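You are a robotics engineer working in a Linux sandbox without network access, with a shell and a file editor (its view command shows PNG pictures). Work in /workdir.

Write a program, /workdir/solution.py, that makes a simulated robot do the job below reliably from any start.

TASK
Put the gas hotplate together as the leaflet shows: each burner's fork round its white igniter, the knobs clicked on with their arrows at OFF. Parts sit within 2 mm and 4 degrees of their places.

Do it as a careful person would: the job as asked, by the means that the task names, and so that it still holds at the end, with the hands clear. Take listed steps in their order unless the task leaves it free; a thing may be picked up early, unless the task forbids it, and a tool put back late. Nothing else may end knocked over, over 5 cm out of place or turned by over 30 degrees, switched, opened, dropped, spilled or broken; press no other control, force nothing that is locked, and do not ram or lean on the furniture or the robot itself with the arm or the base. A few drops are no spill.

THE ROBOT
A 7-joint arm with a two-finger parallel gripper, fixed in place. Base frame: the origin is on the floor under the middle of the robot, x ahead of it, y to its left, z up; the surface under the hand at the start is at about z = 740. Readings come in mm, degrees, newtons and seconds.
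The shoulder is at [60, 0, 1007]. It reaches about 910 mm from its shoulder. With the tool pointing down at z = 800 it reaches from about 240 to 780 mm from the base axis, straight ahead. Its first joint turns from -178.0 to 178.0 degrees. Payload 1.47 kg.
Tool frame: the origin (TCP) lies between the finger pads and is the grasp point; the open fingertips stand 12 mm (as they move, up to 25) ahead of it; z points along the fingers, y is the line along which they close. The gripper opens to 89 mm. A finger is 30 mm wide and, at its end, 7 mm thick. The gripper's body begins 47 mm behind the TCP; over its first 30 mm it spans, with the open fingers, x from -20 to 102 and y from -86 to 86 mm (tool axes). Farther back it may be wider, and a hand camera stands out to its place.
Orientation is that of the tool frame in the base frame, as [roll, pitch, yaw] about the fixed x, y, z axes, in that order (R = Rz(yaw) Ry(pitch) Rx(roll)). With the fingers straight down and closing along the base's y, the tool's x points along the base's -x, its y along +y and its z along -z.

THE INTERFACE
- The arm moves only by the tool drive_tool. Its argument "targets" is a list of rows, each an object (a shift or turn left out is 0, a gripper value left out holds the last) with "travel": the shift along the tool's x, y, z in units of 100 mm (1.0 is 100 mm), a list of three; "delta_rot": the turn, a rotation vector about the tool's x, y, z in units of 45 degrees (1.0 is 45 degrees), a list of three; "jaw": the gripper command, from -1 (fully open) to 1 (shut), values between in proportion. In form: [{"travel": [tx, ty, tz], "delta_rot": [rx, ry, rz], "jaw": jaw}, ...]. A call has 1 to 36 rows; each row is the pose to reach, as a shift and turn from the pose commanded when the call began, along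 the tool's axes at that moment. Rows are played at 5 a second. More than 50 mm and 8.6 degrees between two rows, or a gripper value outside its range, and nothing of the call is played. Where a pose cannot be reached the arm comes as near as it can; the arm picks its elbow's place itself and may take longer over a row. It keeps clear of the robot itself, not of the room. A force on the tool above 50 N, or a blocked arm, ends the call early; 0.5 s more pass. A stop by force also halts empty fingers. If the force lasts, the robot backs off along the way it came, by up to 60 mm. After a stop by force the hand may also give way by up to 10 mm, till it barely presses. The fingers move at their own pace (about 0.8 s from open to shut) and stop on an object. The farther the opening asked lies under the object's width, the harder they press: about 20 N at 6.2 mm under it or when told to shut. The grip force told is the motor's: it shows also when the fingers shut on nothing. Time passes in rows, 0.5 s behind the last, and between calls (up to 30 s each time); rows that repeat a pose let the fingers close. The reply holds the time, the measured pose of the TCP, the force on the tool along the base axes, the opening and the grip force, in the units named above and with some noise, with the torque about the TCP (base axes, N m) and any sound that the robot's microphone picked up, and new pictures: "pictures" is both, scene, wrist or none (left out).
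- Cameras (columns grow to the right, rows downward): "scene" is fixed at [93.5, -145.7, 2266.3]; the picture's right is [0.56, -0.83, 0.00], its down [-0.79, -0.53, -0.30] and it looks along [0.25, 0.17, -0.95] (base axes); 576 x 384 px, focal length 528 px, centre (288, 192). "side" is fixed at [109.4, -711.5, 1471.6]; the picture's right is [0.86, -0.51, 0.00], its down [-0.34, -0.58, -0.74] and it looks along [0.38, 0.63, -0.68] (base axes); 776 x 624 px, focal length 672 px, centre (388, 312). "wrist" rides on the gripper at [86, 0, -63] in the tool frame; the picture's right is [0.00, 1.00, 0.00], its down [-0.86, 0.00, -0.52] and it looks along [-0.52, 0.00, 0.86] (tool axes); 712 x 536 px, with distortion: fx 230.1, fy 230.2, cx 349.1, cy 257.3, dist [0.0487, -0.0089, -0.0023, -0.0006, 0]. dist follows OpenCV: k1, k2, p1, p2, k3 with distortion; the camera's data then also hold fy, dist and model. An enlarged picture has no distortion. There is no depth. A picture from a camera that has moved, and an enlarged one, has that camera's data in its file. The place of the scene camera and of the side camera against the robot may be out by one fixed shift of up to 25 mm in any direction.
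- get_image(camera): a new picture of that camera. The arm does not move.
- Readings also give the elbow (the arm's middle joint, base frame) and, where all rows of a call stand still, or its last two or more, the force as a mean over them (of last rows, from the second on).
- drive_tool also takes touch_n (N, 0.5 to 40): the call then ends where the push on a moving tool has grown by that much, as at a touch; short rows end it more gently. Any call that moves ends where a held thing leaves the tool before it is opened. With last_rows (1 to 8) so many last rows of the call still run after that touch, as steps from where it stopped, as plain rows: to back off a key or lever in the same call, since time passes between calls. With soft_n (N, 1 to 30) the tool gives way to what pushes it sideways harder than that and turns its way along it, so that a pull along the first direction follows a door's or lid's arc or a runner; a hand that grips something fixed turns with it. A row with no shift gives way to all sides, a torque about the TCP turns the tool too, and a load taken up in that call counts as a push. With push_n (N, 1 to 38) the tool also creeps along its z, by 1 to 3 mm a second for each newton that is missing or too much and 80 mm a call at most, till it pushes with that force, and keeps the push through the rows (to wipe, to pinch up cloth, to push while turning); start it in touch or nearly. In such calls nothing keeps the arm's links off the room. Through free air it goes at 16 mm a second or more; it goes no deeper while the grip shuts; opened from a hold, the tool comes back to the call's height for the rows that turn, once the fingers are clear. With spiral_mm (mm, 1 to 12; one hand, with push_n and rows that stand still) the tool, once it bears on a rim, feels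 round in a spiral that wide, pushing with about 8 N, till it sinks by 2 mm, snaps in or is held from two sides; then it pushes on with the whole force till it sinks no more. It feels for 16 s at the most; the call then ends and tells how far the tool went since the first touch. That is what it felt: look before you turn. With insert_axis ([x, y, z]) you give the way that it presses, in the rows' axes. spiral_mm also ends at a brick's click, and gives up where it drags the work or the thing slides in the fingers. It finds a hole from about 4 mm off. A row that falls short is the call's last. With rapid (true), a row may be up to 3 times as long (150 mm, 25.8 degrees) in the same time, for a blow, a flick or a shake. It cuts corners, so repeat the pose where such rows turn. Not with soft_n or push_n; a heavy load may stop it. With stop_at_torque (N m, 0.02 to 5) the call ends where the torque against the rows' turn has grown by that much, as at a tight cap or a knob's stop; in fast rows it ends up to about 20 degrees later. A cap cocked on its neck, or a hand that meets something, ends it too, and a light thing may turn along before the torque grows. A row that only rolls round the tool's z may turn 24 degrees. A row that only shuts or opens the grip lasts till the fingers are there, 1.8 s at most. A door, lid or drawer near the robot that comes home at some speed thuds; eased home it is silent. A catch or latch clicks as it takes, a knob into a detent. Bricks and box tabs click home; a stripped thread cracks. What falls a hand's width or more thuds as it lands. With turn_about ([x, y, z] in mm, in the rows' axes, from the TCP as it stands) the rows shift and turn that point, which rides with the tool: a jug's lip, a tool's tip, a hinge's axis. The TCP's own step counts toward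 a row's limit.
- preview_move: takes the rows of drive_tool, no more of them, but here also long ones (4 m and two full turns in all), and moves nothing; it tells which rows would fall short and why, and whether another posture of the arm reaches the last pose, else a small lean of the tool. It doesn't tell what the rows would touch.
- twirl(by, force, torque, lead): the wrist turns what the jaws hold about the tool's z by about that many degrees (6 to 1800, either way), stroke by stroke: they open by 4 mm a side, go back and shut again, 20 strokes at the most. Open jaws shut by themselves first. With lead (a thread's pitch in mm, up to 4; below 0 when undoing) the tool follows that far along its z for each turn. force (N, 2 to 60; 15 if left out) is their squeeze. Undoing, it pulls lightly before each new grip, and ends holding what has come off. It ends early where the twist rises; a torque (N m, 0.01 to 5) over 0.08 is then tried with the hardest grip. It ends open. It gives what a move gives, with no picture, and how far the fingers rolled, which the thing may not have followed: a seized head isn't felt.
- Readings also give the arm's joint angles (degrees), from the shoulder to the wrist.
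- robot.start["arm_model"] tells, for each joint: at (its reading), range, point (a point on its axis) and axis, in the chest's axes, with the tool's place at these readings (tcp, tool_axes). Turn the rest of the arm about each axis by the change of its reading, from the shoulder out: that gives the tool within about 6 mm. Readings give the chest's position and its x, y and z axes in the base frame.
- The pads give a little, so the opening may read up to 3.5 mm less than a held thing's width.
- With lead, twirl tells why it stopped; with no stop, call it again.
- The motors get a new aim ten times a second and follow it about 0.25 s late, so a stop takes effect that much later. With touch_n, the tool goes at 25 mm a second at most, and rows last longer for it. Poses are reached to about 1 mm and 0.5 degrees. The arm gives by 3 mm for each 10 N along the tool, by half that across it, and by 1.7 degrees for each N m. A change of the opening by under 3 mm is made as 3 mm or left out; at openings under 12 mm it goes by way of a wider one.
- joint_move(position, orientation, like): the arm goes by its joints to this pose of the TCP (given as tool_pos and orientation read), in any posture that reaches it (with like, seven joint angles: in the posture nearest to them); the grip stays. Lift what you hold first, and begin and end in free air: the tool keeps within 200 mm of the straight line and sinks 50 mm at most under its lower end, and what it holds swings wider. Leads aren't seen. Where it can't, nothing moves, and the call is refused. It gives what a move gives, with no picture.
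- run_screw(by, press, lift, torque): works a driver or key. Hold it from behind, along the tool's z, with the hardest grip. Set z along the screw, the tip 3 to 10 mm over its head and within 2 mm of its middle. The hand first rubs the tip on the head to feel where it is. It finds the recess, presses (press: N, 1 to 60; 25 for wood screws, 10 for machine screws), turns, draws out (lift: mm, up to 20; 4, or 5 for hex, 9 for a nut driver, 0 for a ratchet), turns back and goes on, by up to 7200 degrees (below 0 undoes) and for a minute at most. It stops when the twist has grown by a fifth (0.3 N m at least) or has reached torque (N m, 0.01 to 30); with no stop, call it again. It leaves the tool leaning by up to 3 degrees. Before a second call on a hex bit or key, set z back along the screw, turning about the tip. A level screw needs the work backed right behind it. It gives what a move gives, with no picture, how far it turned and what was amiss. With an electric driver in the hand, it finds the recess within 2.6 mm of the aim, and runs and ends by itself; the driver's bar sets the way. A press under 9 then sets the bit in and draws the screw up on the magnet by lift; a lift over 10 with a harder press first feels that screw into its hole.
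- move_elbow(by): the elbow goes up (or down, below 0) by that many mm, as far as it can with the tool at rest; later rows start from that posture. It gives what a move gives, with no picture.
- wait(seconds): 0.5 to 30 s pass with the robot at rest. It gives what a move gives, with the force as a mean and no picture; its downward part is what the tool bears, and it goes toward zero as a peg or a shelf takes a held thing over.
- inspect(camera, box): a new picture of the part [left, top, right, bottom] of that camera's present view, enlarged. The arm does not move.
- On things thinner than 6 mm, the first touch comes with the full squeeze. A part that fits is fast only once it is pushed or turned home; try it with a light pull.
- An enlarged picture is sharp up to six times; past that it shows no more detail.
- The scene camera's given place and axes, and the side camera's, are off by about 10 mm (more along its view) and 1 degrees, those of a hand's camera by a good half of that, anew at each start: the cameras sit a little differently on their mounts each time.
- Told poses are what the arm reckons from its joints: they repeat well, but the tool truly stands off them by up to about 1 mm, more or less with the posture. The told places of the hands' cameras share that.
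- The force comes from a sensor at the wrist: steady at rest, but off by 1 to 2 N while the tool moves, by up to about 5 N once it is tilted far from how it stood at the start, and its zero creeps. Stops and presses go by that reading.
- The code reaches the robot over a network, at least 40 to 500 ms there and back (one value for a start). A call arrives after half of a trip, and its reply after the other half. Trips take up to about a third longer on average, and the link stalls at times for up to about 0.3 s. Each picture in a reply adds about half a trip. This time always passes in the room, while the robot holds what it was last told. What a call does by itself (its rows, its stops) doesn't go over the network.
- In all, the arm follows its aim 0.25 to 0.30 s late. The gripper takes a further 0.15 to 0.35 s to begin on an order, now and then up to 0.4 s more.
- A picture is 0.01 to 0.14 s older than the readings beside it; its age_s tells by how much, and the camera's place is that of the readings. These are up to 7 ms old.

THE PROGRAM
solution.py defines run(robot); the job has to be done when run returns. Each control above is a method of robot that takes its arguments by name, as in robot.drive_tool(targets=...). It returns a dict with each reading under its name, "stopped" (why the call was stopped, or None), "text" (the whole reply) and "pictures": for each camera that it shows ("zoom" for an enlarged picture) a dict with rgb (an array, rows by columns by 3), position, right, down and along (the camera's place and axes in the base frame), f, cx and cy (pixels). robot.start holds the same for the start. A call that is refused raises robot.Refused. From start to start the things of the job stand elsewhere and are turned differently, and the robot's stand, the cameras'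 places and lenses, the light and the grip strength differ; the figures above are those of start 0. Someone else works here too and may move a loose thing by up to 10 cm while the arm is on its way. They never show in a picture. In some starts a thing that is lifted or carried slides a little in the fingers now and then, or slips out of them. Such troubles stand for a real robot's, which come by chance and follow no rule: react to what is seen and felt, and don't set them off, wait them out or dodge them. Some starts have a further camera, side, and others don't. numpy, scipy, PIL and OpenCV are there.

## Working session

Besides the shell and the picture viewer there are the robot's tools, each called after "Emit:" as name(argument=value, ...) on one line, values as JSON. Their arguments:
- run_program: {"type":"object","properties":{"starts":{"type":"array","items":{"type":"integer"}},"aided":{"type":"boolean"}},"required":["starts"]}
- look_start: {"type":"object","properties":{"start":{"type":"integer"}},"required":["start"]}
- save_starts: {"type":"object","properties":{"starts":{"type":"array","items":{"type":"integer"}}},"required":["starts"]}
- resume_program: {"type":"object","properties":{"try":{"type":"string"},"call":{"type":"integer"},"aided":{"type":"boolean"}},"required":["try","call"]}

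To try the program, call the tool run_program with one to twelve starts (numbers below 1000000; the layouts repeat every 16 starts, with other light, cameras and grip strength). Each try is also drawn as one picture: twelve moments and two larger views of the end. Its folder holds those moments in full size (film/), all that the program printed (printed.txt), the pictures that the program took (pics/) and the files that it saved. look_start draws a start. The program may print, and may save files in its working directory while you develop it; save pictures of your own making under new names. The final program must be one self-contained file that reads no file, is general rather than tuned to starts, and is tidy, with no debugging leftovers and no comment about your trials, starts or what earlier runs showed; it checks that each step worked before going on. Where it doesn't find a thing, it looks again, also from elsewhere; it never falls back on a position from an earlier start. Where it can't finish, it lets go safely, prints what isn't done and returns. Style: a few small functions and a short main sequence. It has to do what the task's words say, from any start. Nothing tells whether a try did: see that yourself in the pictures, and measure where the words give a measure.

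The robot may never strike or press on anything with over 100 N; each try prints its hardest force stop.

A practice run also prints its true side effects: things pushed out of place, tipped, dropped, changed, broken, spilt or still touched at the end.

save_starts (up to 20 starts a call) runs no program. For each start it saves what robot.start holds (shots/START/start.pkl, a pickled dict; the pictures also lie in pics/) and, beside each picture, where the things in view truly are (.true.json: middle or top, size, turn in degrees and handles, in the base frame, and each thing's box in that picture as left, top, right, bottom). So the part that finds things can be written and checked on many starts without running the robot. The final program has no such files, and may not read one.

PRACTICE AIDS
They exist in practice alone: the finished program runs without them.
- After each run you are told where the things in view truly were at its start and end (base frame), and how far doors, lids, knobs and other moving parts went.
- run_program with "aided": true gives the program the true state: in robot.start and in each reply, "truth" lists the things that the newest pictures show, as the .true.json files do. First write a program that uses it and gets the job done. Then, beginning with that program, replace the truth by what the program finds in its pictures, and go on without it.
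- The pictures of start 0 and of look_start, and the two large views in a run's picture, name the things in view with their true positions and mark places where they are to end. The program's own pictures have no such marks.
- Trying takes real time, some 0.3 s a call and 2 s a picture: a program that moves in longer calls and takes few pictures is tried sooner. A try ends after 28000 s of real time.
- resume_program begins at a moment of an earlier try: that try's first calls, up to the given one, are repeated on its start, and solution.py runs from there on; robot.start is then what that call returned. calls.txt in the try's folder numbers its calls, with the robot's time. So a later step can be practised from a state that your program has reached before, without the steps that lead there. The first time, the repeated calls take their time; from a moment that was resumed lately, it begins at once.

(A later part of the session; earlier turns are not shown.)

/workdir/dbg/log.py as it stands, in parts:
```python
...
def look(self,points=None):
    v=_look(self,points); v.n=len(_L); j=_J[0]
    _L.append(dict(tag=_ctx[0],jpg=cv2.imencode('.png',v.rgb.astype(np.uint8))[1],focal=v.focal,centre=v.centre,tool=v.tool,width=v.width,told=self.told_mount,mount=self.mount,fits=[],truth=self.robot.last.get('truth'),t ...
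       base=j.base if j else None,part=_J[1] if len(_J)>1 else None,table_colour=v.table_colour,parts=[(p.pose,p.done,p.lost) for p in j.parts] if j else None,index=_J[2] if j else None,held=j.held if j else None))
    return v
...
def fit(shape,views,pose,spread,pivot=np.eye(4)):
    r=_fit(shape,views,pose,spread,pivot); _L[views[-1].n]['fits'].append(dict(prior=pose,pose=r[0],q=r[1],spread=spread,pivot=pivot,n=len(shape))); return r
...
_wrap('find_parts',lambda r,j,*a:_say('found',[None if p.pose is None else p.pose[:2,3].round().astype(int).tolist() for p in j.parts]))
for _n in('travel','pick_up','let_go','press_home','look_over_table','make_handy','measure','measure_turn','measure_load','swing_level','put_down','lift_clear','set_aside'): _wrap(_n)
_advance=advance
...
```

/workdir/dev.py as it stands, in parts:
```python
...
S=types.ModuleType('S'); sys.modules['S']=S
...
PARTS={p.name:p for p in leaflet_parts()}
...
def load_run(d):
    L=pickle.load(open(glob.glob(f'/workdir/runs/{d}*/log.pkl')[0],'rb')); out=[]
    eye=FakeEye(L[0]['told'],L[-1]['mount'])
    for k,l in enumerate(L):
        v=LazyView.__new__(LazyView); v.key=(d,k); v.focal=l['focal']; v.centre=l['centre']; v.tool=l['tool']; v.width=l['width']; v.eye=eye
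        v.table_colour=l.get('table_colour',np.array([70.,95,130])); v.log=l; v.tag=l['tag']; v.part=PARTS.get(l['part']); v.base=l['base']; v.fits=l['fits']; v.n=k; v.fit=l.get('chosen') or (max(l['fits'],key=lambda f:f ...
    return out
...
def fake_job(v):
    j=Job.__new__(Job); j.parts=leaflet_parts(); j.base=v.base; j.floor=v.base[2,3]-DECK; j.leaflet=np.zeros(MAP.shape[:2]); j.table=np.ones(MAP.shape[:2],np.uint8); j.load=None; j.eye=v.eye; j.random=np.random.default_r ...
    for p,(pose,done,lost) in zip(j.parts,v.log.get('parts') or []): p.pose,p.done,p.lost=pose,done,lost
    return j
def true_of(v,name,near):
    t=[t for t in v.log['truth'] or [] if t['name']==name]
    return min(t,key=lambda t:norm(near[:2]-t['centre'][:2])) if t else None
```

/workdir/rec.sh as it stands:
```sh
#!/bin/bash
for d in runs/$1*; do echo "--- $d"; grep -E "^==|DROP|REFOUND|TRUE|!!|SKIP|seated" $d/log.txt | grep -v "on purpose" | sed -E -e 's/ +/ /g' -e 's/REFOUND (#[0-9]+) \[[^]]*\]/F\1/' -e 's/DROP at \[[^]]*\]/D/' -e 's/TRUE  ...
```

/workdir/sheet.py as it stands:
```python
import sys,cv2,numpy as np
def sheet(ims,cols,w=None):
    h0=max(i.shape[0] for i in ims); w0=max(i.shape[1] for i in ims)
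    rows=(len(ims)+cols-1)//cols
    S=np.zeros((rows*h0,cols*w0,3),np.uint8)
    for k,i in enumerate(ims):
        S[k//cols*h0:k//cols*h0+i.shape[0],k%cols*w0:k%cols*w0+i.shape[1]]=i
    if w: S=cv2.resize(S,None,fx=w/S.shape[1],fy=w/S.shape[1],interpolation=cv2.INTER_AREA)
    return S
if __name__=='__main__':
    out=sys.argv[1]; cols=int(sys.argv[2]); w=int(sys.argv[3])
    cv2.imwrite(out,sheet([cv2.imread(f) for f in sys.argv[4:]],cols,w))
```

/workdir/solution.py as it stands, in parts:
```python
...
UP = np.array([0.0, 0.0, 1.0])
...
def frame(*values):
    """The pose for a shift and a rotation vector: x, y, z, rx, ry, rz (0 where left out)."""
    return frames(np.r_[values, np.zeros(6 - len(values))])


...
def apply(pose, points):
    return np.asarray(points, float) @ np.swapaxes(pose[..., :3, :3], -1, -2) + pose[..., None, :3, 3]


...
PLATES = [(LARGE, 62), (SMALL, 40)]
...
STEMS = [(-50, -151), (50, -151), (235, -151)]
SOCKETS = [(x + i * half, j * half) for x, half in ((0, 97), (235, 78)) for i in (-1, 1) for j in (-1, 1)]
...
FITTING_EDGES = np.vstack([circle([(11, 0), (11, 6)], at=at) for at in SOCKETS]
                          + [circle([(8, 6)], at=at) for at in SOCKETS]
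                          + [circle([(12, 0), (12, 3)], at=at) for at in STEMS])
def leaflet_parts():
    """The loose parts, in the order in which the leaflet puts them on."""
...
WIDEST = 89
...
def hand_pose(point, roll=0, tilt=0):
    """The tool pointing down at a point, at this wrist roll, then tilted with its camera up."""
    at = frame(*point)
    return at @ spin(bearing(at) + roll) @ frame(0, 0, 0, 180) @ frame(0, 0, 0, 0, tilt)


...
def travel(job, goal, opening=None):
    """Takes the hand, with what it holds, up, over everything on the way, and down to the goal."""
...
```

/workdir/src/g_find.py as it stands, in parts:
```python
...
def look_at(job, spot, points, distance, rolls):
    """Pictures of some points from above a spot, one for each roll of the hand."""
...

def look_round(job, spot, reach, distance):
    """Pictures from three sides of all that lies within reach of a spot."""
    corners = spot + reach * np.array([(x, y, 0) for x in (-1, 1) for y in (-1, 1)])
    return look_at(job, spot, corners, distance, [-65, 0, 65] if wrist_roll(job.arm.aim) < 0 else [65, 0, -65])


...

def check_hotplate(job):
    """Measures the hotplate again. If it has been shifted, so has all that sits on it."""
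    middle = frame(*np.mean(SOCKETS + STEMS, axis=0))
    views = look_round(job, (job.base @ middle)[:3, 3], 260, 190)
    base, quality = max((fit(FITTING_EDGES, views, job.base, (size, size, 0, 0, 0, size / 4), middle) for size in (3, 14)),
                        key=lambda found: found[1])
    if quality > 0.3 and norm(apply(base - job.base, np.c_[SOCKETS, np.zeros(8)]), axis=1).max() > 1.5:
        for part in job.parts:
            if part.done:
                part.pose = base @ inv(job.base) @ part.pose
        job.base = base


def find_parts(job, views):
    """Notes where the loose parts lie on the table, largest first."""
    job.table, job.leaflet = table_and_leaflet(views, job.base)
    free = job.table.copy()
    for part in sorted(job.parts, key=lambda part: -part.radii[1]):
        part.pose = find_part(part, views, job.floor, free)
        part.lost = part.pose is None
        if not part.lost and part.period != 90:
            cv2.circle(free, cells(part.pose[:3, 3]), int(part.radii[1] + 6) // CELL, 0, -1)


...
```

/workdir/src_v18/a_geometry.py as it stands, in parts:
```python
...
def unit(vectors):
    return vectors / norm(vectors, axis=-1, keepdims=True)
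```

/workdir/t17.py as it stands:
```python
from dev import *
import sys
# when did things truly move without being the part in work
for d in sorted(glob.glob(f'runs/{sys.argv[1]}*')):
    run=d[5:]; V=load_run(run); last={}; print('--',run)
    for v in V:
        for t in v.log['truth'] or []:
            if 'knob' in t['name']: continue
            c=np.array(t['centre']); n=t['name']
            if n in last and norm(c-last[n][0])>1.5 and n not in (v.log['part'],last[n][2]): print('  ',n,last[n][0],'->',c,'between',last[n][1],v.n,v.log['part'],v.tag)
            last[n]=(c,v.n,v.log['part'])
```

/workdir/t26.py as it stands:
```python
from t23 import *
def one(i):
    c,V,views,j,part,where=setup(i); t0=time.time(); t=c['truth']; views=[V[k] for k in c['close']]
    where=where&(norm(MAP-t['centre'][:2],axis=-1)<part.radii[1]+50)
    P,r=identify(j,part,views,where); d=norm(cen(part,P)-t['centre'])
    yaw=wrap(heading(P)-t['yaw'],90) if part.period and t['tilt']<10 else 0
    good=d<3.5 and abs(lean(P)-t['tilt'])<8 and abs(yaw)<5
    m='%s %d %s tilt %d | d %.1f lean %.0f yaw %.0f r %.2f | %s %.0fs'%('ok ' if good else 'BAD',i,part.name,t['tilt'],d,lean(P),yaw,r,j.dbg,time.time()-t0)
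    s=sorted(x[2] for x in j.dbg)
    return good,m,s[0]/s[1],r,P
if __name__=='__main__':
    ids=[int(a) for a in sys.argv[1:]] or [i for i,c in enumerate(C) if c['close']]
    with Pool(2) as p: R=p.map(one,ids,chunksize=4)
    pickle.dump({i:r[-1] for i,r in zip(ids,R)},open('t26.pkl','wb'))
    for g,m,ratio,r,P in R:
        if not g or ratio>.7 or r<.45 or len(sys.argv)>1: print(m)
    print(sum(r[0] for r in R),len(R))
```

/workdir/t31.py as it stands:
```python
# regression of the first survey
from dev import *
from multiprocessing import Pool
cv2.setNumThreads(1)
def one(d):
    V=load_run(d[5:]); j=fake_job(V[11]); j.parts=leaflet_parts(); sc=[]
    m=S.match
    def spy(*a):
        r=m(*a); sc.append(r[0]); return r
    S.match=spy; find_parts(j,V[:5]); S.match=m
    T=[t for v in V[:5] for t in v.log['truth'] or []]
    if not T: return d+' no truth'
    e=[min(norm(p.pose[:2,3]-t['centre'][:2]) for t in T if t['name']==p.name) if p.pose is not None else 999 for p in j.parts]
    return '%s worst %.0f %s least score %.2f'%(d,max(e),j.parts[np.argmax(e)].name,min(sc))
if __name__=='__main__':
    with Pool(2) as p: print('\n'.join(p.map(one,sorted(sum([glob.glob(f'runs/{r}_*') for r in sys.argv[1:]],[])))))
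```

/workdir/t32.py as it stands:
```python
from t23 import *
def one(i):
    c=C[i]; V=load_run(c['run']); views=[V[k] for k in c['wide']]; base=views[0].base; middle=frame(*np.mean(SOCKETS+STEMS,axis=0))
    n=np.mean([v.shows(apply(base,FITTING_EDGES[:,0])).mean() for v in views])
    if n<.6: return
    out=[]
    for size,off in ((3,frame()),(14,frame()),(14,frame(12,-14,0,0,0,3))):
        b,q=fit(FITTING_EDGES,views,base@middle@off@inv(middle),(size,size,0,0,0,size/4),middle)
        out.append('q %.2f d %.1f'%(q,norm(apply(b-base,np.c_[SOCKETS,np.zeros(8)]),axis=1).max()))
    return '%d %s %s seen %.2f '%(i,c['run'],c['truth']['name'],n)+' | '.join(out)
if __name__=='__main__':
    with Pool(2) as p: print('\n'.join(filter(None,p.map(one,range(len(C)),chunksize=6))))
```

```bash
cd /workdir && export OMP_NUM_THREADS=1 OPENBLAS_NUM_THREADS=1 && time python t31.py 015 016 017; time python t32.py | head -40
```

```text
runs/015_start18 worst 999 small drip ring least score 0.00
runs/015_start21 worst 999 inner flame crown least score 0.06
runs/015_start22 worst 999 large drip ring least score 0.00
runs/015_start25 worst 999 large drip ring least score 0.01
runs/015_start29 worst 999 inner flame crown least score 0.00
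runs/015_start43 worst 999 inner flame crown least score 0.16
runs/016_start22 worst 6 large burner body least score 0.58
runs/016_start23 worst 6 small burner body least score 0.50
runs/016_start24 worst 6 red gas knob least score 0.58
runs/016_start26 worst 7 small burner body least score 0.61
runs/017_start100 worst 5 small burner disc least score 0.53
runs/017_start101 worst 8 small burner body least score 0.70
runs/017_start102 worst 7 large burner body least score 0.74
runs/017_start103 worst 10 small burner body least score 0.44
runs/017_start104 worst 5 red gas knob least score 0.52
runs/017_start105 worst 6 inner burner disc least score 0.55
runs/017_start106 worst 5 red gas knob least score 0.45
runs/017_start107 worst 6 small burner body least score 0.60
runs/017_start108 worst 999 red gas knob least score 0.27
runs/017_start109 worst 6 small burner body least score 0.64
runs/017_start110 worst 9 large burner body least score 0.64
runs/017_start111 worst 7 small burner disc least score 0.70
0 016_start22 large drip ring seen 0.85 q 0.42 d 1.2 | q 0.41 d 1.2 | q 0.41 d 1.4
1 016_start22 small drip ring seen 0.73 q 0.38 d 2.5 | q 0.41 d 2.1 | q 0.40 d 2.7
3 016_start22 large burner body seen 0.83 q 0.43 d 0.8 | q 0.43 d 1.0 | q 0.43 d 0.8
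4 016_start22 small burner body seen 0.76 q 0.44 d 0.8 | q 0.45 d 0.7 | q 0.45 d 0.8
5 016_start22 inner flame crown seen 0.80 q 0.52 d 0.9 | q 0.51 d 1.0 | q 0.52 d 1.0
6 016_start22 large flame ring seen 0.85 q 0.40 d 1.0 | q 0.40 d 0.7 | q 0.39 d 1.5
8 016_start22 black ring cap seen 0.87 q 0.40 d 0.6 | q 0.39 d 0.5 | q 0.40 d 0.6
9 016_start22 small burner disc seen 0.72 q 0.45 d 1.1 | q 0.46 d 0.9 | q 0.46 d 1.2
10 016_start22 small burner disc seen 0.81 q 0.45 d 1.1 | q 0.45 d 1.4 | q 0.44 d 1.3
11 016_start22 large grate seen 0.85 q 0.38 d 1.7 | q 0.39 d 1.7 | q 0.39 d 1.7
12 016_start22 large grate seen 0.82 q 0.38 d 1.6 | q 0.39 d 1.5 | q 0.39 d 1.6
13 016_start22 large grate seen 0.79 q 0.39 d 1.8 | q 0.39 d 1.9 | q 0.39 d 1.8
14 016_start22 small grate seen 0.82 q 0.39 d 1.6 | q 0.38 d 1.0 | q 0.38 d 1.6
16 016_start22 red gas knob seen 0.61 q 0.46 d 0.4 | q 0.47 d 0.4 | q 0.46 d 0.4
17 016_start22 red gas knob seen 0.63 q 0.48 d 0.4 | q 0.48 d 0.3 | q 0.48 d 0.4
18 016_start23 large drip ring seen 0.82 q 0.42 d 1.5 | q 0.42 d 1.5 | q 0.42 d 1.4
19 016_start23 small drip ring seen 0.80 q 0.35 d 4.5 | q 0.35 d 4.4 | q 0.36 d 4.8
20 016_start23 large burner body seen 0.81 q 0.45 d 1.1 | q 0.45 d 1.0 | q 0.46 d 1.1
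21 016_start23 small burner body seen 0.78 q 0.42 d 1.0 | q 0.42 d 1.0 | q 0.42 d 0.5
22 016_start23 inner flame crown seen 0.72 q 0.50 d 1.0 | q 0.50 d 0.9 | q 0.49 d 1.0
23 016_start23 large flame ring seen 0.80 q 0.45 d 0.9 | q 0.44 d 0.9 | q 0.44 d 1.0
24 016_start23 small flame ring seen 0.78 q 0.43 d 1.6 | q 0.41 d 1.1 | q 0.41 d 1.3
25 016_start23 inner burner disc seen 0.80 q 0.50 d 0.6 | q 0.51 d 0.5 | q 0.51 d 0.6
26 016_start23 black ring cap seen 0.80 q 0.44 d 0.8 | q 0.45 d 0.8 | q 0.44 d 0.9
27 016_start23 small burner disc seen 0.66 q 0.43 d 0.7 | q 0.42 d 0.7 | q 0.42 d 0.8
28 016_start23 large grate seen 0.84 q 0.39 d 0.7 | q 0.39 d 0.5 | q 0.38 d 1.2
29 016_start23 small grate seen 0.80 q 0.37 d 0.9 | q 0.37 d 1.3 | q 0.39 d 1.3
30 016_start23 red gas knob seen 0.71 q 0.47 d 0.3 | q 0.48 d 0.2 | q 0.48 d 0.2
33 016_start24 large drip ring seen 0.76 q 0.34 d 1.9 | q 0.32 d 1.7 | q 0.33 d 2.0
35 016_start24 small drip ring seen 0.79 q 0.42 d 2.2 | q 0.42 d 2.3 | q 0.42 d 2.3
36 016_start24 large burner body seen 0.81 q 0.41 d 1.7 | q 0.41 d 1.7 | q 0.42 d 1.7
37 016_start24 small burner body seen 0.64 q 0.43 d 1.8 | q 0.43 d 2.0 | q 0.40 d 1.9
38 016_start24 small burner body seen 0.81 q 0.44 d 1.9 | q 0.44 d 2.7 | q 0.45 d 1.9
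39 016_start24 inner flame crown seen 0.78 q 0.46 d 1.3 | q 0.45 d 1.5 | q 0.45 d 1.5
40 016_start24 large flame ring seen 0.87 q 0.40 d 1.3 | q 0.41 d 1.0 | q 0.42 d 1.0
41 016_start24 large flame ring seen 0.80 q 0.45 d 1.3 | q 0.46 d 1.4 | q 0.42 d 1.9
42 016_start24 small flame ring seen 0.79 q 0.46 d 2.0 | q 0.45 d 2.3 | q 0.46 d 2.2
43 016_start24 small flame ring seen 0.79 q 0.45 d 2.1 | q 0.44 d 2.4 | q 0.44 d 2.4
44 016_start24 small flame ring seen 0.79 q 0.47 d 2.1 | q 0.47 d 1.8 | q 0.46 d 2.3
45 016_start24 inner burner disc seen 0.68 q 0.47 d 2.0 | q 0.47 d 2.0 | q 0.48 d 2.0
real	0m58.639s
user	1m42.708s
sys	0m3.909s

real	0m57.068s
user	1m46.342s
sys	0m4.798s
```

```bash
cd /workdir && export OMP_NUM_THREADS=1 OPENBLAS_NUM_THREADS=1 && python - <<'E'
s=open('src/g_find.py').read()
old=s[s.index("def check_hotplate"):s.index("def find_parts")]
new='''def check_hotplate(job):
    """Measures the hotplate again by its sockets and stems. If it has been shifted, so has all that sits on it."""
    fittings, views = apply(job.base, np.insert(SOCKETS + STEMS, 2, 0, axis=1)), []
    for (at, _), roll in zip(PLATES, (-60, 60)):
        spot = apply(job.base, [(at[0], -40, 0)])[0]
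        travel(job, hand_pose(spot + 170 * UP, roll), WIDEST)
        views += [job.eye.look(square(fitting, 30)) for fitting in fittings if norm(fitting - spot) < 175]
    middle = frame(*np.mean(SOCKETS + STEMS, axis=0))
    base, quality = max((fit(FITTING_EDGES, views, job.base, (size, size, 0, 0, 0, size / 4), middle) for size in (2, 9)),
                        key=lambda found: found[1])
    if quality > 0.3 and norm(apply(base @ inv(job.base), fittings) - fittings, axis=1).max() > 1.5:
        for part in job.parts:
            if part.done:
                part.pose = base @ inv(job.base) @ part.pose
        job.base = base


'''
s=s.replace(old,new)
s=s.replace('''    corners = spot + reach * np.array([(x, y, 0) for x in (-1, 1) for y in (-1, 1)])
    return look_at(job, spot, corners, distance,''','''    return look_at(job, spot, square(spot, reach), distance,''')
s=s.replace('''def look_round(''','''def square(spot, reach):
    return spot + reach * np.array([(x, y, 0) for x in (-1, 1) for y in (-1, 1)])


def look_round(''')
open('src/g_find.py','w').write(s)
E
cat > dbg/chk.py <<'E'

_assemble=assemble
def assemble(job,parts):
    def chk():
        b=job.base; P=[p.pose for p in job.parts]; check_hotplate(job); job.base=b
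        for p,q in zip(job.parts,P): p.pose=q
    if len(parts)==10: chk()
    _assemble(job,parts); chk()
E
sed -i '/job.dbg = /d' src/g_hunt.py; sed -i 's/,j.dbg,/,"",/; s/    s=sorted(x\[2\] for x in j.dbg)/    s=[0,1]/' t26.py
./build.sh dbg/log.py dbg/chk.py; python -m pyflakes solution.py 2>&1 | head
cat > t33.py <<'E'
from dev import *
for d in sys.argv[1:]:
    V=load_run(d); j=fake_job(V[11]); j.parts=leaflet_parts(); sc=[]
    m=S.match
    def spy(*a):
        r=m(*a); sc.append(r[0]); return r
    S.match=spy; find_parts(j,V[:5]); S.match=m
    print(d,[(p.name[:14],round(s,2)) for p,s in zip(sorted(j.parts,key=lambda p:-p.radii[1]),sc) if s<.7])
E
python t33.py 017_start108 017_start106 017_start103 016_start23 017_start104; grep found runs/017_start108*/log.txt
```

```text
1495 solution.py
python3.13: No module named pyflakes
017_start108 [('red gas knob', 0.64), ('red gas knob', 0.55), ('red gas knob', 0.27)]
017_start106 [('red gas knob', 0.56), ('red gas knob', 0.45)]
017_start103 [('small grate', 0.69), ('small burner b', 0.63), ('red gas knob', 0.65), ('red gas knob', 0.6), ('red gas knob', 0.44)]
016_start23 [('red gas knob', 0.66), ('inner flame cr', 0.5)]
017_start104 [('large grate', 0.58), ('red gas knob', 0.58), ('red gas knob', 0.52)]
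found [[390, 430], [392, -266], [700, 252], [718, -132], [406, 586], [692, 108], [618, -480], [340, 586], [670, -20], [818, -282], [680, 478], [626, -292], [432, -442], [354, -426], None]
found [[449, 168], [464, -66], [450, 169], [464, -66], [450, 169], [450, 169], [463, -66], [450, 169], [450, 168], None, [680, 478], [626, -292], [432, -442], [354, -426], None]
found [[449, 168], [464, -66], [450, 169], [464, -66], [450, 169], [450, 169], [463, -66], [450, 169], [450, 168], None, [680, 478], [626, -292], [432, -442], [354, -426], None]
found [[449, 168], [464, -66], [450, 169], [464, -66], [450, 169], [450, 169], [463, -66], [450, 169], [450, 168], None, [680, 478], [626, -292], [432, -442], [354, -426], None]
found [[449, 168], [464, -66], [450, 169], [464, -66], [450, 169], [450, 169], [463, -66], [450, 169], [450, 168], [746, 592], [680, 478], [628, -292], [432, -442], [354, -426], None]
```

Emit:
run_program(starts=[100,101,109], aided=true)

```text
start 100: the program ran to its end; ended at 673 s after 354 calls; force stops 0; side effects: none; picture: runs/018_start100/film.png
truly, at the start (base frame, mm): hotplate base middle [439.0, 85.0, 789.0], turned -91.0 degrees; large drip ring middle [378.0, 445.0, 747.0], turned -77.0 degrees; large burner body middle [694.0, 253.0, 756.0], turned -65.0 degrees; large flame ring middle [701.0, 114.0, 748.0], turned -87.0 degrees; black ring cap middle [720.0, -60.0, 747.0], turned 88.0 degrees; inner flame crown middle [422.0, 663.0, 750.0], turned 89.0 degrees; inner burner disc middle [393.0, 590.0, 747.0], turned -91.0 degrees; large grate middle [672.0, 486.0, 774.0], turned -133.0 degrees; small drip ring middle [364.0, -250.0, 747.0], turned -108.0 degrees; small burner body middle [722.0, -280.0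, 755.0], turned -34.0 degrees; small flame ring middle [804.0, -185.0, 748.0], turned -61.0 degrees; small burner disc middle [710.0, -411.0, 747.0], turned -5.0 degrees; small grate middle [558.0, -265.0, 774.0], turned -97.0 degrees; red gas knob middle [350.0, -389.0, 754.0], turned -178.0 degrees; red gas knob middle [377.0, -516.0, 754.0], turned 49.0 degrees; red gas knob middle [456.0, -444.0, 754.0], turned -26.0 degrees
truly, at the end (base frame, mm): hotplate base middle [440.0, 85.0, 789.0], turned -91.0 degrees; large drip ring middle [469.0, 194.0, 807.0], turned -97.0 degrees; large burner body middle [462.0, 194.0, 822.0], turned -91.0 degrees; large flame ring middle [468.0, 194.0, 834.0], turned -77.0 degrees; black ring cap middle [468.0, 194.0, 843.0], turned 117.0 degrees; inner flame crown middle [468.0, 195.0, 836.0], turned 38.0 degrees; inner burner disc middle [468.0, 196.0, 847.0], turned -121.0 degrees; large grate middle [469.0, 195.0, 834.0], turned 179.0 degrees; small drip ring middle [465.0, -40.0, 807.0], turned -68.0 degrees; small burner body middle [460.0, -40.0, 821.0], turned -90.0 degrees; small flame ring middle [467.0, -40.0, 834.0], turned -91.0 degrees; small burner disc middle [466.0, -40.0, 843.0], turned -15.0 degrees; small grate middle [466.0, -41.0, 834.0], turned -91.0 degrees; red gas knob middle [315.0, -39.0, 817.0], turned -90.0 degrees; red gas knob middle [317.0, 146.0, 817.0], turned -90.0 degrees; red gas knob middle [318.0, 246.0, 817.0], turned -90.0 degrees
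Trying again: the arm did not get to its goal: stopped in row 6: the held thing left the tool; the commanded pose is now the measured one
The hotplate is put together.

start 101: the program ran to its end; ended at 744 s after 316 calls; force stops 0; side effects: none; picture: runs/018_start101/film.png
truly, at the start (base frame, mm): hotplate base middle [418.0, 79.0, 789.0], turned -92.0 degrees; large drip ring middle [365.0, 453.0, 747.0], turned 178.0 degrees; large burner body middle [699.0, 202.0, 756.0], turned -169.0 degrees; large flame ring middle [696.0, 52.0, 748.0], turned -100.0 degrees; black ring cap middle [718.0, -73.0, 747.0], turned -179.0 degrees; inner flame crown middle [451.0, 594.0, 750.0], turned 125.0 degrees; inner burner disc middle [328.0, 622.0, 747.0], turned -24.0 degrees; large grate middle [630.0, 486.0, 774.0], turned 118.0 degrees; small drip ring middle [381.0, -285.0, 747.0], turned -22.0 degrees; small burner body middle [847.0, -240.0, 755.0], turned 153.0 degrees; small flame ring middle [770.0, -372.0, 748.0], turned 70.0 degrees; small burner disc middle [638.0, -205.0, 747.0], turned 98.0 degrees; small grate middle [602.0, -396.0, 774.0], turned 57.0 degrees; red gas knob middle [309.0, -460.0, 754.0], turned 91.0 degrees; red gas knob middle [421.0, -513.0, 754.0], turned -165.0 degrees; red gas knob middle [372.0, -428.0, 754.0], turned 56.0 degrees
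truly, at the end (base frame, mm): hotplate base middle [418.0, 79.0, 789.0], turned -92.0 degrees; large drip ring middle [449.0, 188.0, 807.0], turned 146.0 degrees; large burner body middle [443.0, 188.0, 822.0], turned -92.0 degrees; large flame ring middle [448.0, 188.0, 834.0], turned -82.0 degrees; black ring cap middle [449.0, 188.0, 843.0], turned -149.0 degrees; inner flame crown middle [448.0, 189.0, 836.0], turned 91.0 degrees; inner burner disc middle [448.0, 189.0, 847.0], turned -73.0 degrees; large grate middle [449.0, 189.0, 834.0], turned 88.0 degrees; small drip ring middle [442.0, -47.0, 807.0], turned 6.0 degrees; small burner body middle [436.0, -47.0, 821.0], turned -91.0 degrees; small flame ring middle [442.0, -47.0, 834.0], turned 58.0 degrees; small burner disc middle [442.0, -47.0, 843.0], turned 107.0 degrees; small grate middle [442.0, -47.0, 834.0], turned 89.0 degrees; red gas knob middle [291.0, -43.0, 817.0], turned -92.0 degrees; red gas knob middle [299.0, 242.0, 817.0], turned -91.0 degrees; red gas knob middle [296.0, 142.0, 817.0], turned -92.0 degrees
The hotplate is put together.

start 109: the program ran to its end; ended at 877 s after 447 calls; force stops 0; side effects: none; picture: runs/018_start109/film.png
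truly, at the start (base frame, mm): hotplate base middle [473.0, 37.0, 789.0], turned -90.0 degrees; large drip ring middle [454.0, 384.0, 747.0], turned -98.0 degrees; large burner body middle [742.0, 205.0, 756.0], turned -53.0 degrees; large flame ring middle [738.0, 67.0, 748.0], turned -91.0 degrees; black ring cap middle [785.0, -59.0, 747.0], turned 75.0 degrees; inner flame crown middle [313.0, 327.0, 750.0], turned 144.0 degrees; inner burner disc middle [485.0, 543.0, 747.0], turned 45.0 degrees; large grate middle [706.0, 505.0, 774.0], turned -74.0 degrees; small drip ring middle [394.0, -338.0, 747.0], turned -91.0 degrees; small burner body middle [748.0, -177.0, 755.0], turned 83.0 degrees; small flame ring middle [767.0, -264.0, 748.0], turned 2.0 degrees; small burner disc middle [807.0, -403.0, 747.0], turned -60.0 degrees; small grate middle [595.0, -370.0, 774.0], turned -106.0 degrees; red gas knob middle [305.0, -516.0, 754.0], turned 64.0 degrees; red gas knob middle [416.0, -478.0, 754.0], turned 83.0 degrees; red gas knob middle [430.0, -565.0, 754.0], turned -167.0 degrees
truly, at the end (base frame, mm): hotplate base middle [473.0, 37.0, 789.0], turned -90.0 degrees; large drip ring middle [501.0, 146.0, 807.0], turned -116.0 degrees; large burner body middle [495.0, 146.0, 822.0], turned -90.0 degrees; large flame ring middle [501.0, 147.0, 834.0], turned -91.0 degrees; black ring cap middle [501.0, 146.0, 843.0], turned 98.0 degrees; inner flame crown middle [501.0, 147.0, 836.0], turned 104.0 degrees; inner burner disc middle [500.0, 148.0, 847.0], turned 13.0 degrees; large grate middle [502.0, 147.0, 834.0], turned -90.0 degrees; small drip ring middle [499.0, -88.0, 807.0], turned -57.0 degrees; small burner body middle [494.0, -88.0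, 821.0], turned -90.0 degrees; small flame ring middle [500.0, -88.0, 834.0], turned 32.0 degrees; small burner disc middle [500.0, -88.0, 843.0], turned -81.0 degrees; small grate middle [500.0, -89.0, 834.0], turned -90.0 degrees; red gas knob middle [349.0, -88.0, 817.0], turned -91.0 degrees; red gas knob middle [349.0, 97.0, 817.0], turned -90.0 degrees; red gas knob middle [350.0, 197.0, 817.0], turned -90.0 degrees
Trying again: the arm did not get to its goal: stopped in row 5: the held thing left the tool; the commanded pose is now the measured one
Trying again: the fingers did not close on the black ring cap
Trying again: the arm did not get to its goal: stopped in row 8: the held thing left the tool; the commanded pose is now the measured one
The hotplate is put together.
```

```bash
cd /workdir && export OMP_NUM_THREADS=1 OPENBLAS_NUM_THREADS=1 && for d in runs/018*; do echo "--- $d"; grep -E "^==|hotplate \[|cand|REFOUND|!!|REVIEW|TURN|ASIDE|seated|fit review|^found" $d/log.txt | grep -v " \. " | sed -E -e 's/ +/ /g' -e "s/'//g" -e 's/\[ /[/g' -e 's/; the commanded.*//' | awk '/^==/{printf "\n%s",$0; next} /seated True/{printf " OK%s%s%s",$3,",",$4; next} /fit review/{next} {printf "\n   %s",$0}' | cut -c1-200; done; python t17.py 018
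```

```text
--- runs/018_start100

   found [[376, 446], [364, -250], [696, 254], [724, -274], [420, 660], [698, 114], [800, -184], [392, 586], [716, -60], [706, -408], [670, 486], [558, -264], [454, -442], [378, -512], [350, -386]]
    hotplate [467.5 194.5 799.6 -0.1 -0.1 -90.6] [(0.76, array([0.2, -0.1, 0. ])), (0.76, array([0.2, -0.1, 0. ]))]
== large drip ring OK[0.3,-0.2
== small drip ring OK[-0.1,0.7
== large burner body
   !! travel the arm did not get to its goal: stopped in row 6: the held thing left the tool
    hotplate [467.5 194.5 799.6 -0.1 -0.1 -90.6] [(0.80, array([0.2, -0.2, 0. ])), (0.79, array([0.2, -0.1, 0. ]))]
    cand #52 [663.6 250.1 740.8] r 1.19 ERR [-0.9 -0.2 0.5] tilt 0/0 yaw -0.3
    REFOUND #52 [663.6 250.1 740.8] ERR [-0.9 -0.2 0.5] tilt 0/0 yaw -0.3
    REVIEW open: [large burner body] OK[0.,0.4
== small burner body OK[0.1,-0.6
== inner flame crown OK[0.2,0.6
== large flame ring OK[-0.2,-0.8
== small flame ring OK[0.5,0.9
== inner burner disc OK[0.1,0.5
== black ring cap OK[-0.1,-0.6
== small burner disc OK[0.5,1.
    REVIEW open: []
    hotplate [467.5 194.5 799.6 -0.1 -0.1 -90.6] [(0.80, array([0.2, 0.2, 0. ])), (0.81, array([0.2, 0.2, 0. ]))]
== large grate OK[0.4,0.6
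== small grate OK[-0.7,-0.6
== red gas knob OK[0.3,-0.1
== red gas knob OK[0.,0.1
== red gas knob OK[0.2,0.1
    REVIEW open: []
    hotplate [467.5 194.5 799.6 -0.1 -0.1 -90.6] [(0.57, array([0.2, -0. , 0. ])), (0.57, array([0.2, -0. , 0. ]))]
--- runs/018_start101

   found [[364, 452], [380, -284], [698, 196], [842, -246], [450, 592], [694, 52], [768, -370], [328, 618], [714, -72], [634, -204], [628, 486], [600, -396], [420, -508], [372, -426], [310, -456]]
    hotplate [448.5 187.9 800.2 -0.1 -0. -91.7] [(0.67, array([0.2, 0. , 0.1])), (0.67, array([0.2, 0. , 0.1]))]
== large drip ring OK[-0.6,0.7
== small drip ring OK[0.5,-0.6
== large burner body OK[-0.3,0.6
== small burner body OK[0.3,0.2
== inner flame crown OK[0.9,0.5
== large flame ring OK[-0.3,-0.4
== small flame ring OK[-0.5,-0.9
== inner burner disc OK[0.3,-0.4
== black ring cap OK[-0.2,-0.4
== small burner disc OK[-0.2,-0.1
    REVIEW open: []
    hotplate [448.5 187.9 800.2 -0.1 -0. -91.7] [(0.72, array([0.1, 0.2, 0.1])), (0.72, array([0.1, 0.2, 0.1]))]
== large grate OK[0.3,0.3
== small grate OK[-0.6,-0.5
== red gas knob OK[0.4,-0.1
== red gas knob OK[0.1,0.1
== red gas knob OK[0.3,0.8
    REVIEW open: []
    hotplate [448.5 187.9 800.2 -0.1 -0. -91.7] [(0.52, array([0.2, 0.2, 0.1])), (0.52, array([0.2, 0.2, 0.1]))]
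--- runs/018_start109

   found [[454, 384], [392, -338], [746, 206], [742, -176], [314, 328], [736, 66], [766, -264], [484, 540], [780, -60], [802, -402], [706, 504], [594, -370], [430, -560], [416, -474], [306, -512]]
    hotplate [500.7 146.5 800.2 -0. -0. -90.3] [(0.81, array([0.2, 0.1, 0.1])), (0.81, array([0.2, 0.1, 0.1]))]
== large drip ring OK[-0.1,-0.4
== small drip ring
   !! lift_clear the arm did not get to its goal: stopped in row 5: the held thing left the tool
    hotplate [500.7 146.5 800.2 -0. -0. -90.3] [(0.76, array([0.2, 0.1, 0.1])), (0.76, array([0.3, 0.1, 0.1]))]
    cand #47 [393.9 -341.1 740.5] r 0.77 ERR [-0.2 -0.1 0.5] tilt 1/0
    REFOUND #47 [393.9 -341.1 740.5] ERR [-0.2 -0.1 0.5] tilt 1/0
    REVIEW open: [small drip ring] OK[0.3,-0.
== large burner body OK[0.2,0.2
== small burner body OK[-0.3,0.9
== inner flame crown OK[0.3,0.1
== large flame ring OK[0.2,0.1
== small flame ring OK[0.8,0.5
== inner burner disc OK[1.,0.5
== black ring cap
   !! pick_up the fingers did not close on the black ring cap
    hotplate [500.7 146.5 800.2 -0. -0. -90.3] [(0.82, array([0.1, -0.1, 0.1])), (0.82, array([0.1, -0.1, 0.1]))]
    cand #92 [792.2 -0.4 740.1] r 0.90 ERR [0.2 -0.4 0.1] tilt 0/0
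    REFOUND #92 [792.2 -0.4 740.1] ERR [0.2 -0.4 0.1] tilt 0/0
    REVIEW open: [black ring cap]
   !! travel the arm did not get to its goal: stopped in row 8: the held thing left the tool
    hotplate [500.7 146.5 800.2 -0. -0. -90.3] [(0.79, array([0.2, 0. , 0.1])), (0.79, array([0.2, 0. , 0.1]))]
    cand #117 [739.9 21.5 739.9] r 0.89 ERR [-0. 0.6 -0.1] tilt 0/0
    REFOUND #117 [739.9 21.5 739.9] ERR [-0. 0.6 -0.1] tilt 0/0
    REVIEW open: [inner burner disc, black ring cap]
== inner burner disc OK[-0.4,0.2
== black ring cap OK[-0.4,-0.2
== small burner disc OK[0.2,1.3
    REVIEW open: []
    hotplate [500.7 146.5 800.2 -0. -0. -90.3] [(0.78, array([0.1, 0.2, 0.1])), (0.78, array([0.1, 0.2, 0.1]))]
== large grate OK[0.8,0.2
== small grate OK[-0.3,-0.8
== red gas knob OK[0.4,-0.3
== red gas knob OK[0.2,0.1
== red gas knob OK[0.4,0.6
    REVIEW open: []
    hotplate [500.7 146.5 800.2 -0. -0. -90.3] [(0.55, array([0. , 0.2, 0.1])), (0.56, array([0. , 0.2, 0.1]))]
-- 018_start100
-- 018_start101
-- 018_start109
```

```bash
cd /workdir && export OMP_NUM_THREADS=1 OPENBLAS_NUM_THREADS=1 && ls runs/018_start109; cat > t34.py <<'E'
# bias of measurements and placings, in the camera's direction
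from dev import *
import collections
H={'drip':7,'large burner body':15.6,'small burner body':14.5,'crown':10.5,'flame ring':8.5,'disc':7,'cap':7,'grate':33.8,'knob':13.6}
def cen(p,P): return apply(P,[(0,-6.05*('body' in p.name),[b for a,b in H.items() if a in p.name][0])])[0]
Q=collections.defaultdict(list); B=[]; ALL=[]
for d in sorted(sum([glob.glob(f'runs/{r}_*') for r in sys.argv[1:]],[])):
    V=load_run(d[5:]); base=V[11].base
    hp=[t for v in V[:11] for t in v.log['truth'] or [] if 'hotplate' in t['name']]
    if not hp: continue
    B.append(apply(inv(base),[hp[0]['centre']])[0]); ALL.append((d,base,hp[0]['centre']))
B=np.array(B); mid=B.mean(0); print('hotplate middle in its frame',mid,'sd',B.std(0))
for d,base,c in ALL:
    V=load_run(d[5:]); off=c-apply(base,[mid])[0]; off[2]=0
    for v in V:
        f=v.fit
        if not f or v.part is None or v.tag not in('measure','put_on','advance','','review','measure_load'): continue
        kind='load' if v.tag=='measure_load' else 'review' if v.tag=='review' else 'seat' if f['spread'][2] in(1.5,2.5) else None
        if not kind: continue
        p=[q for q in PARTS.values() if len(q.shape)==f['n'] and (kind=='review' or q is v.part)]
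        if not p: continue
        p=min(p,key=lambda q:norm(apply(base,[q.seat])[0]-f['pose'][:3,3])); t=true_of(v,p.name,f['pose'][:3,3])
        if t is None or t['tilt']>4: continue
        seat=min((base@frame(*q.seat) for q in leaflet_parts() if q.name==p.name),key=lambda s:norm(s[:3,3]-f['pose'][:3,3]))
        x=unit(v.tool[:3,0]*(1,1,0)); R=np.array([x,np.cross(UP,x),UP]); tc=t['centre']-off
        e=R@(cen(p,f['pose'])-tc); pl=R@(tc-cen(p,seat))
        if norm(e)<4 and (kind=='load' or norm(pl)<4): Q[p.name,kind].append(np.r_[e,pl[:2]])
for k in sorted(Q,key=lambda k:(k[1],list(PARTS).index(k[0]))):
    q=np.array(Q[k]); print('%-18s %-6s n%2d meas-true'%(*k,len(q)),q.mean(0)[:3].round(1),'sd',q.std(0)[:2].round(1),*(('true-seat',q.mean(0)[3:].round(1),'sd',q.std(0)[3:].round(1),'max %.1f'%norm(q[:,3:],axis=1).max()) if k[1]!='load' else ()))
E
python t34.py 017 018
```

```text
calls.txt
film
film.png
log.pkl
log.txt
pics
printed.txt
solution.pyTraceback (most recent call last):
    m, n = a.shape[-2:]
    ^^^^
ValueError: not enough values to unpack (expected 2, got 0)

During handling of the above exception, another exception occurred:

Traceback (most recent call last):
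  File "/workdir/t34.py", line 11, in <module>
    B.append(apply(inv(base),[hp[0]['centre']])[0]); ALL.append((d,base,hp[0]['centre']))
                   ~~~^^^^^^
numpy.linalg.LinAlgError: 0-dimensional array given. Array must be at least two-dimensional
```

```bash
cd /workdir && export OMP_NUM_THREADS=1 OPENBLAS_NUM_THREADS=1 && sed -i 's/base=V\[11\].base/base=V[-1].base/' t34.py && sed -i 's/fake_job(V\[11\])/fake_job(V[-1])/' t31.py t33.py && python t34.py 017 018
```

```text
hotplate middle in its frame [110.   -27.44 -11.29] sd [0.33 0.3  0.51]
large drip ring    load   n15 meas-true [0.1 0.4 0.8] sd [0.7 0.9]
small drip ring    load   n17 meas-true [ 0.1 -0.3  0.5] sd [0.5 0.7]
large burner body  load   n 3 meas-true [-0.1  0.2  0.4] sd [0.5 0.2]
small burner body  load   n 3 meas-true [ 0.1 -0.5  1. ] sd [0.6 0.2]
inner flame crown  load   n 3 meas-true [-0.3  0.4 -0.3] sd [0.4 0.3]
large flame ring   load   n 3 meas-true [-0.   0.5  0.5] sd [0.1 0.2]
small flame ring   load   n 3 meas-true [-0.4 -0.1  0. ] sd [0.2 0.1]
inner burner disc  load   n 3 meas-true [-0.5  0.4 -0.5] sd [0.3 0.1]
black ring cap     load   n 3 meas-true [-0.2  0.5 -0.2] sd [0.3 0.4]
small burner disc  load   n 3 meas-true [-0.4  0.   0.3] sd [0.2 0.1]
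large grate        load   n 6 meas-true [-0.2  0.2 -0.2] sd [0.4 0.4]
small grate        load   n 6 meas-true [-0.1  0.4  0. ] sd [0.5 0.5]
red gas knob       load   n 9 meas-true [0.1 0.1 0.6] sd [0.6 0.5]
large drip ring    review n10 meas-true [-0.1  0.7  0.6] sd [0.4 0.4] true-seat [ 0.2 -0.8] sd [0.6 0.3] max 1.6
small drip ring    review n 9 meas-true [0.3 0.3 0.6] sd [0.5 0.4] true-seat [-0.4  0. ] sd [0.4 0.2] max 0.8
large flame ring   review n 2 meas-true [ 0.5 -0.2  0.5] sd [0.  0.1] true-seat [0.  0.1] sd [0. 0.] max 0.1
small flame ring   review n 2 meas-true [ 0.2  0.7 -0.3] sd [0. 0.] true-seat [0.2 0.2] sd [0. 0.] max 0.2
inner burner disc  review n 8 meas-true [ 0.1 -0.2 -0.3] sd [0.5 0.2] true-seat [0.2 0.8] sd [0.7 0.6] max 1.5
black ring cap     review n 6 meas-true [-0.2  0.3  0.2] sd [0.4 0.3] true-seat [-0.  -0.7] sd [0.2 0.3] max 0.9
small burner disc  review n 6 meas-true [-0.1  0.4 -0.2] sd [0.3 0.4] true-seat [0.4 0. ] sd [0.3 0.2] max 0.9
large grate        review n 3 meas-true [-0.2  0.1  0. ] sd [0.2 0.5] true-seat [1. 0.] sd [0.3 0.4] max 1.4
small grate        review n 3 meas-true [ 0.1  0.1 -0.1] sd [0.5 0.3] true-seat [ 0.5 -0.6] sd [0.3 0.2] max 1.1
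red gas knob       review n 9 meas-true [-0.   0.1  0.1] sd [0.6 0.2] true-seat [-0.  -0.5] sd [0.6 0.2] max 1.0
large drip ring    seat   n14 meas-true [-0.1  0.3  0.4] sd [0.6 0.7] true-seat [-0.  -0.2] sd [0.4 0.7] max 1.6
small drip ring    seat   n13 meas-true [ 0.1 -0.2  0.6] sd [0.6 0.5] true-seat [-0.1  0.3] sd [0.6 0.5] max 1.4
large burner body  seat   n 3 meas-true [-0.4  0.2  0.4] sd [0.5 0.4] true-seat [ 0.8 -0.5] sd [0.5 0.3] max 1.5
small burner body  seat   n 3 meas-true [-0.6 -0.2 -0. ] sd [0.6 0.3] true-seat [0.1 0. ] sd [0.5 0.6] max 0.9
inner flame crown  seat   n 3 meas-true [-0.3  0.3 -0.4] sd [0.6 0.1] true-seat [ 0.7 -0.5] sd [0.8 0.4] max 1.4
large flame ring   seat   n 3 meas-true [ 0.1 -0.1 -0.1] sd [0.3 0.2] true-seat [-0.2 -0.2] sd [0.4 0.5] max 0.9
small flame ring   seat   n 3 meas-true [-0.2 -0.1 -0.5] sd [0.5 0.6] true-seat [0.6 0.5] sd [0.5 0.6] max 1.8
inner burner disc  seat   n 4 meas-true [-0.3  0.2 -0.4] sd [0.3 0.4] true-seat [ 0.6 -0.2] sd [0.6 0.2] max 1.4
black ring cap     seat   n 3 meas-true [-0.1  0.2 -0. ] sd [0.2 0.2] true-seat [ 0.  -0.7] sd [0.2 0.3] max 0.9
small burner disc  seat   n 3 meas-true [-0.5  0.5  0. ] sd [0.1 0.4] true-seat [0.3 0.2] sd [0.2 0.4] max 0.9
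large grate        seat   n 3 meas-true [-0.4 -0.   0. ] sd [0.5 0.4] true-seat [0.9 0.4] sd [0.5 0.3] max 1.4
small grate        seat   n 3 meas-true [0.2 0.1 0.2] sd [0.3 0.4] true-seat [ 0.4 -0.7] sd [0.3 0.2] max 1.1
red gas knob       seat   n 9 meas-true [ 0.   0.1 -0. ] sd [0.6 0.3] true-seat [ 0.  -0.3] sd [0.6 0.5] max 1.0
```

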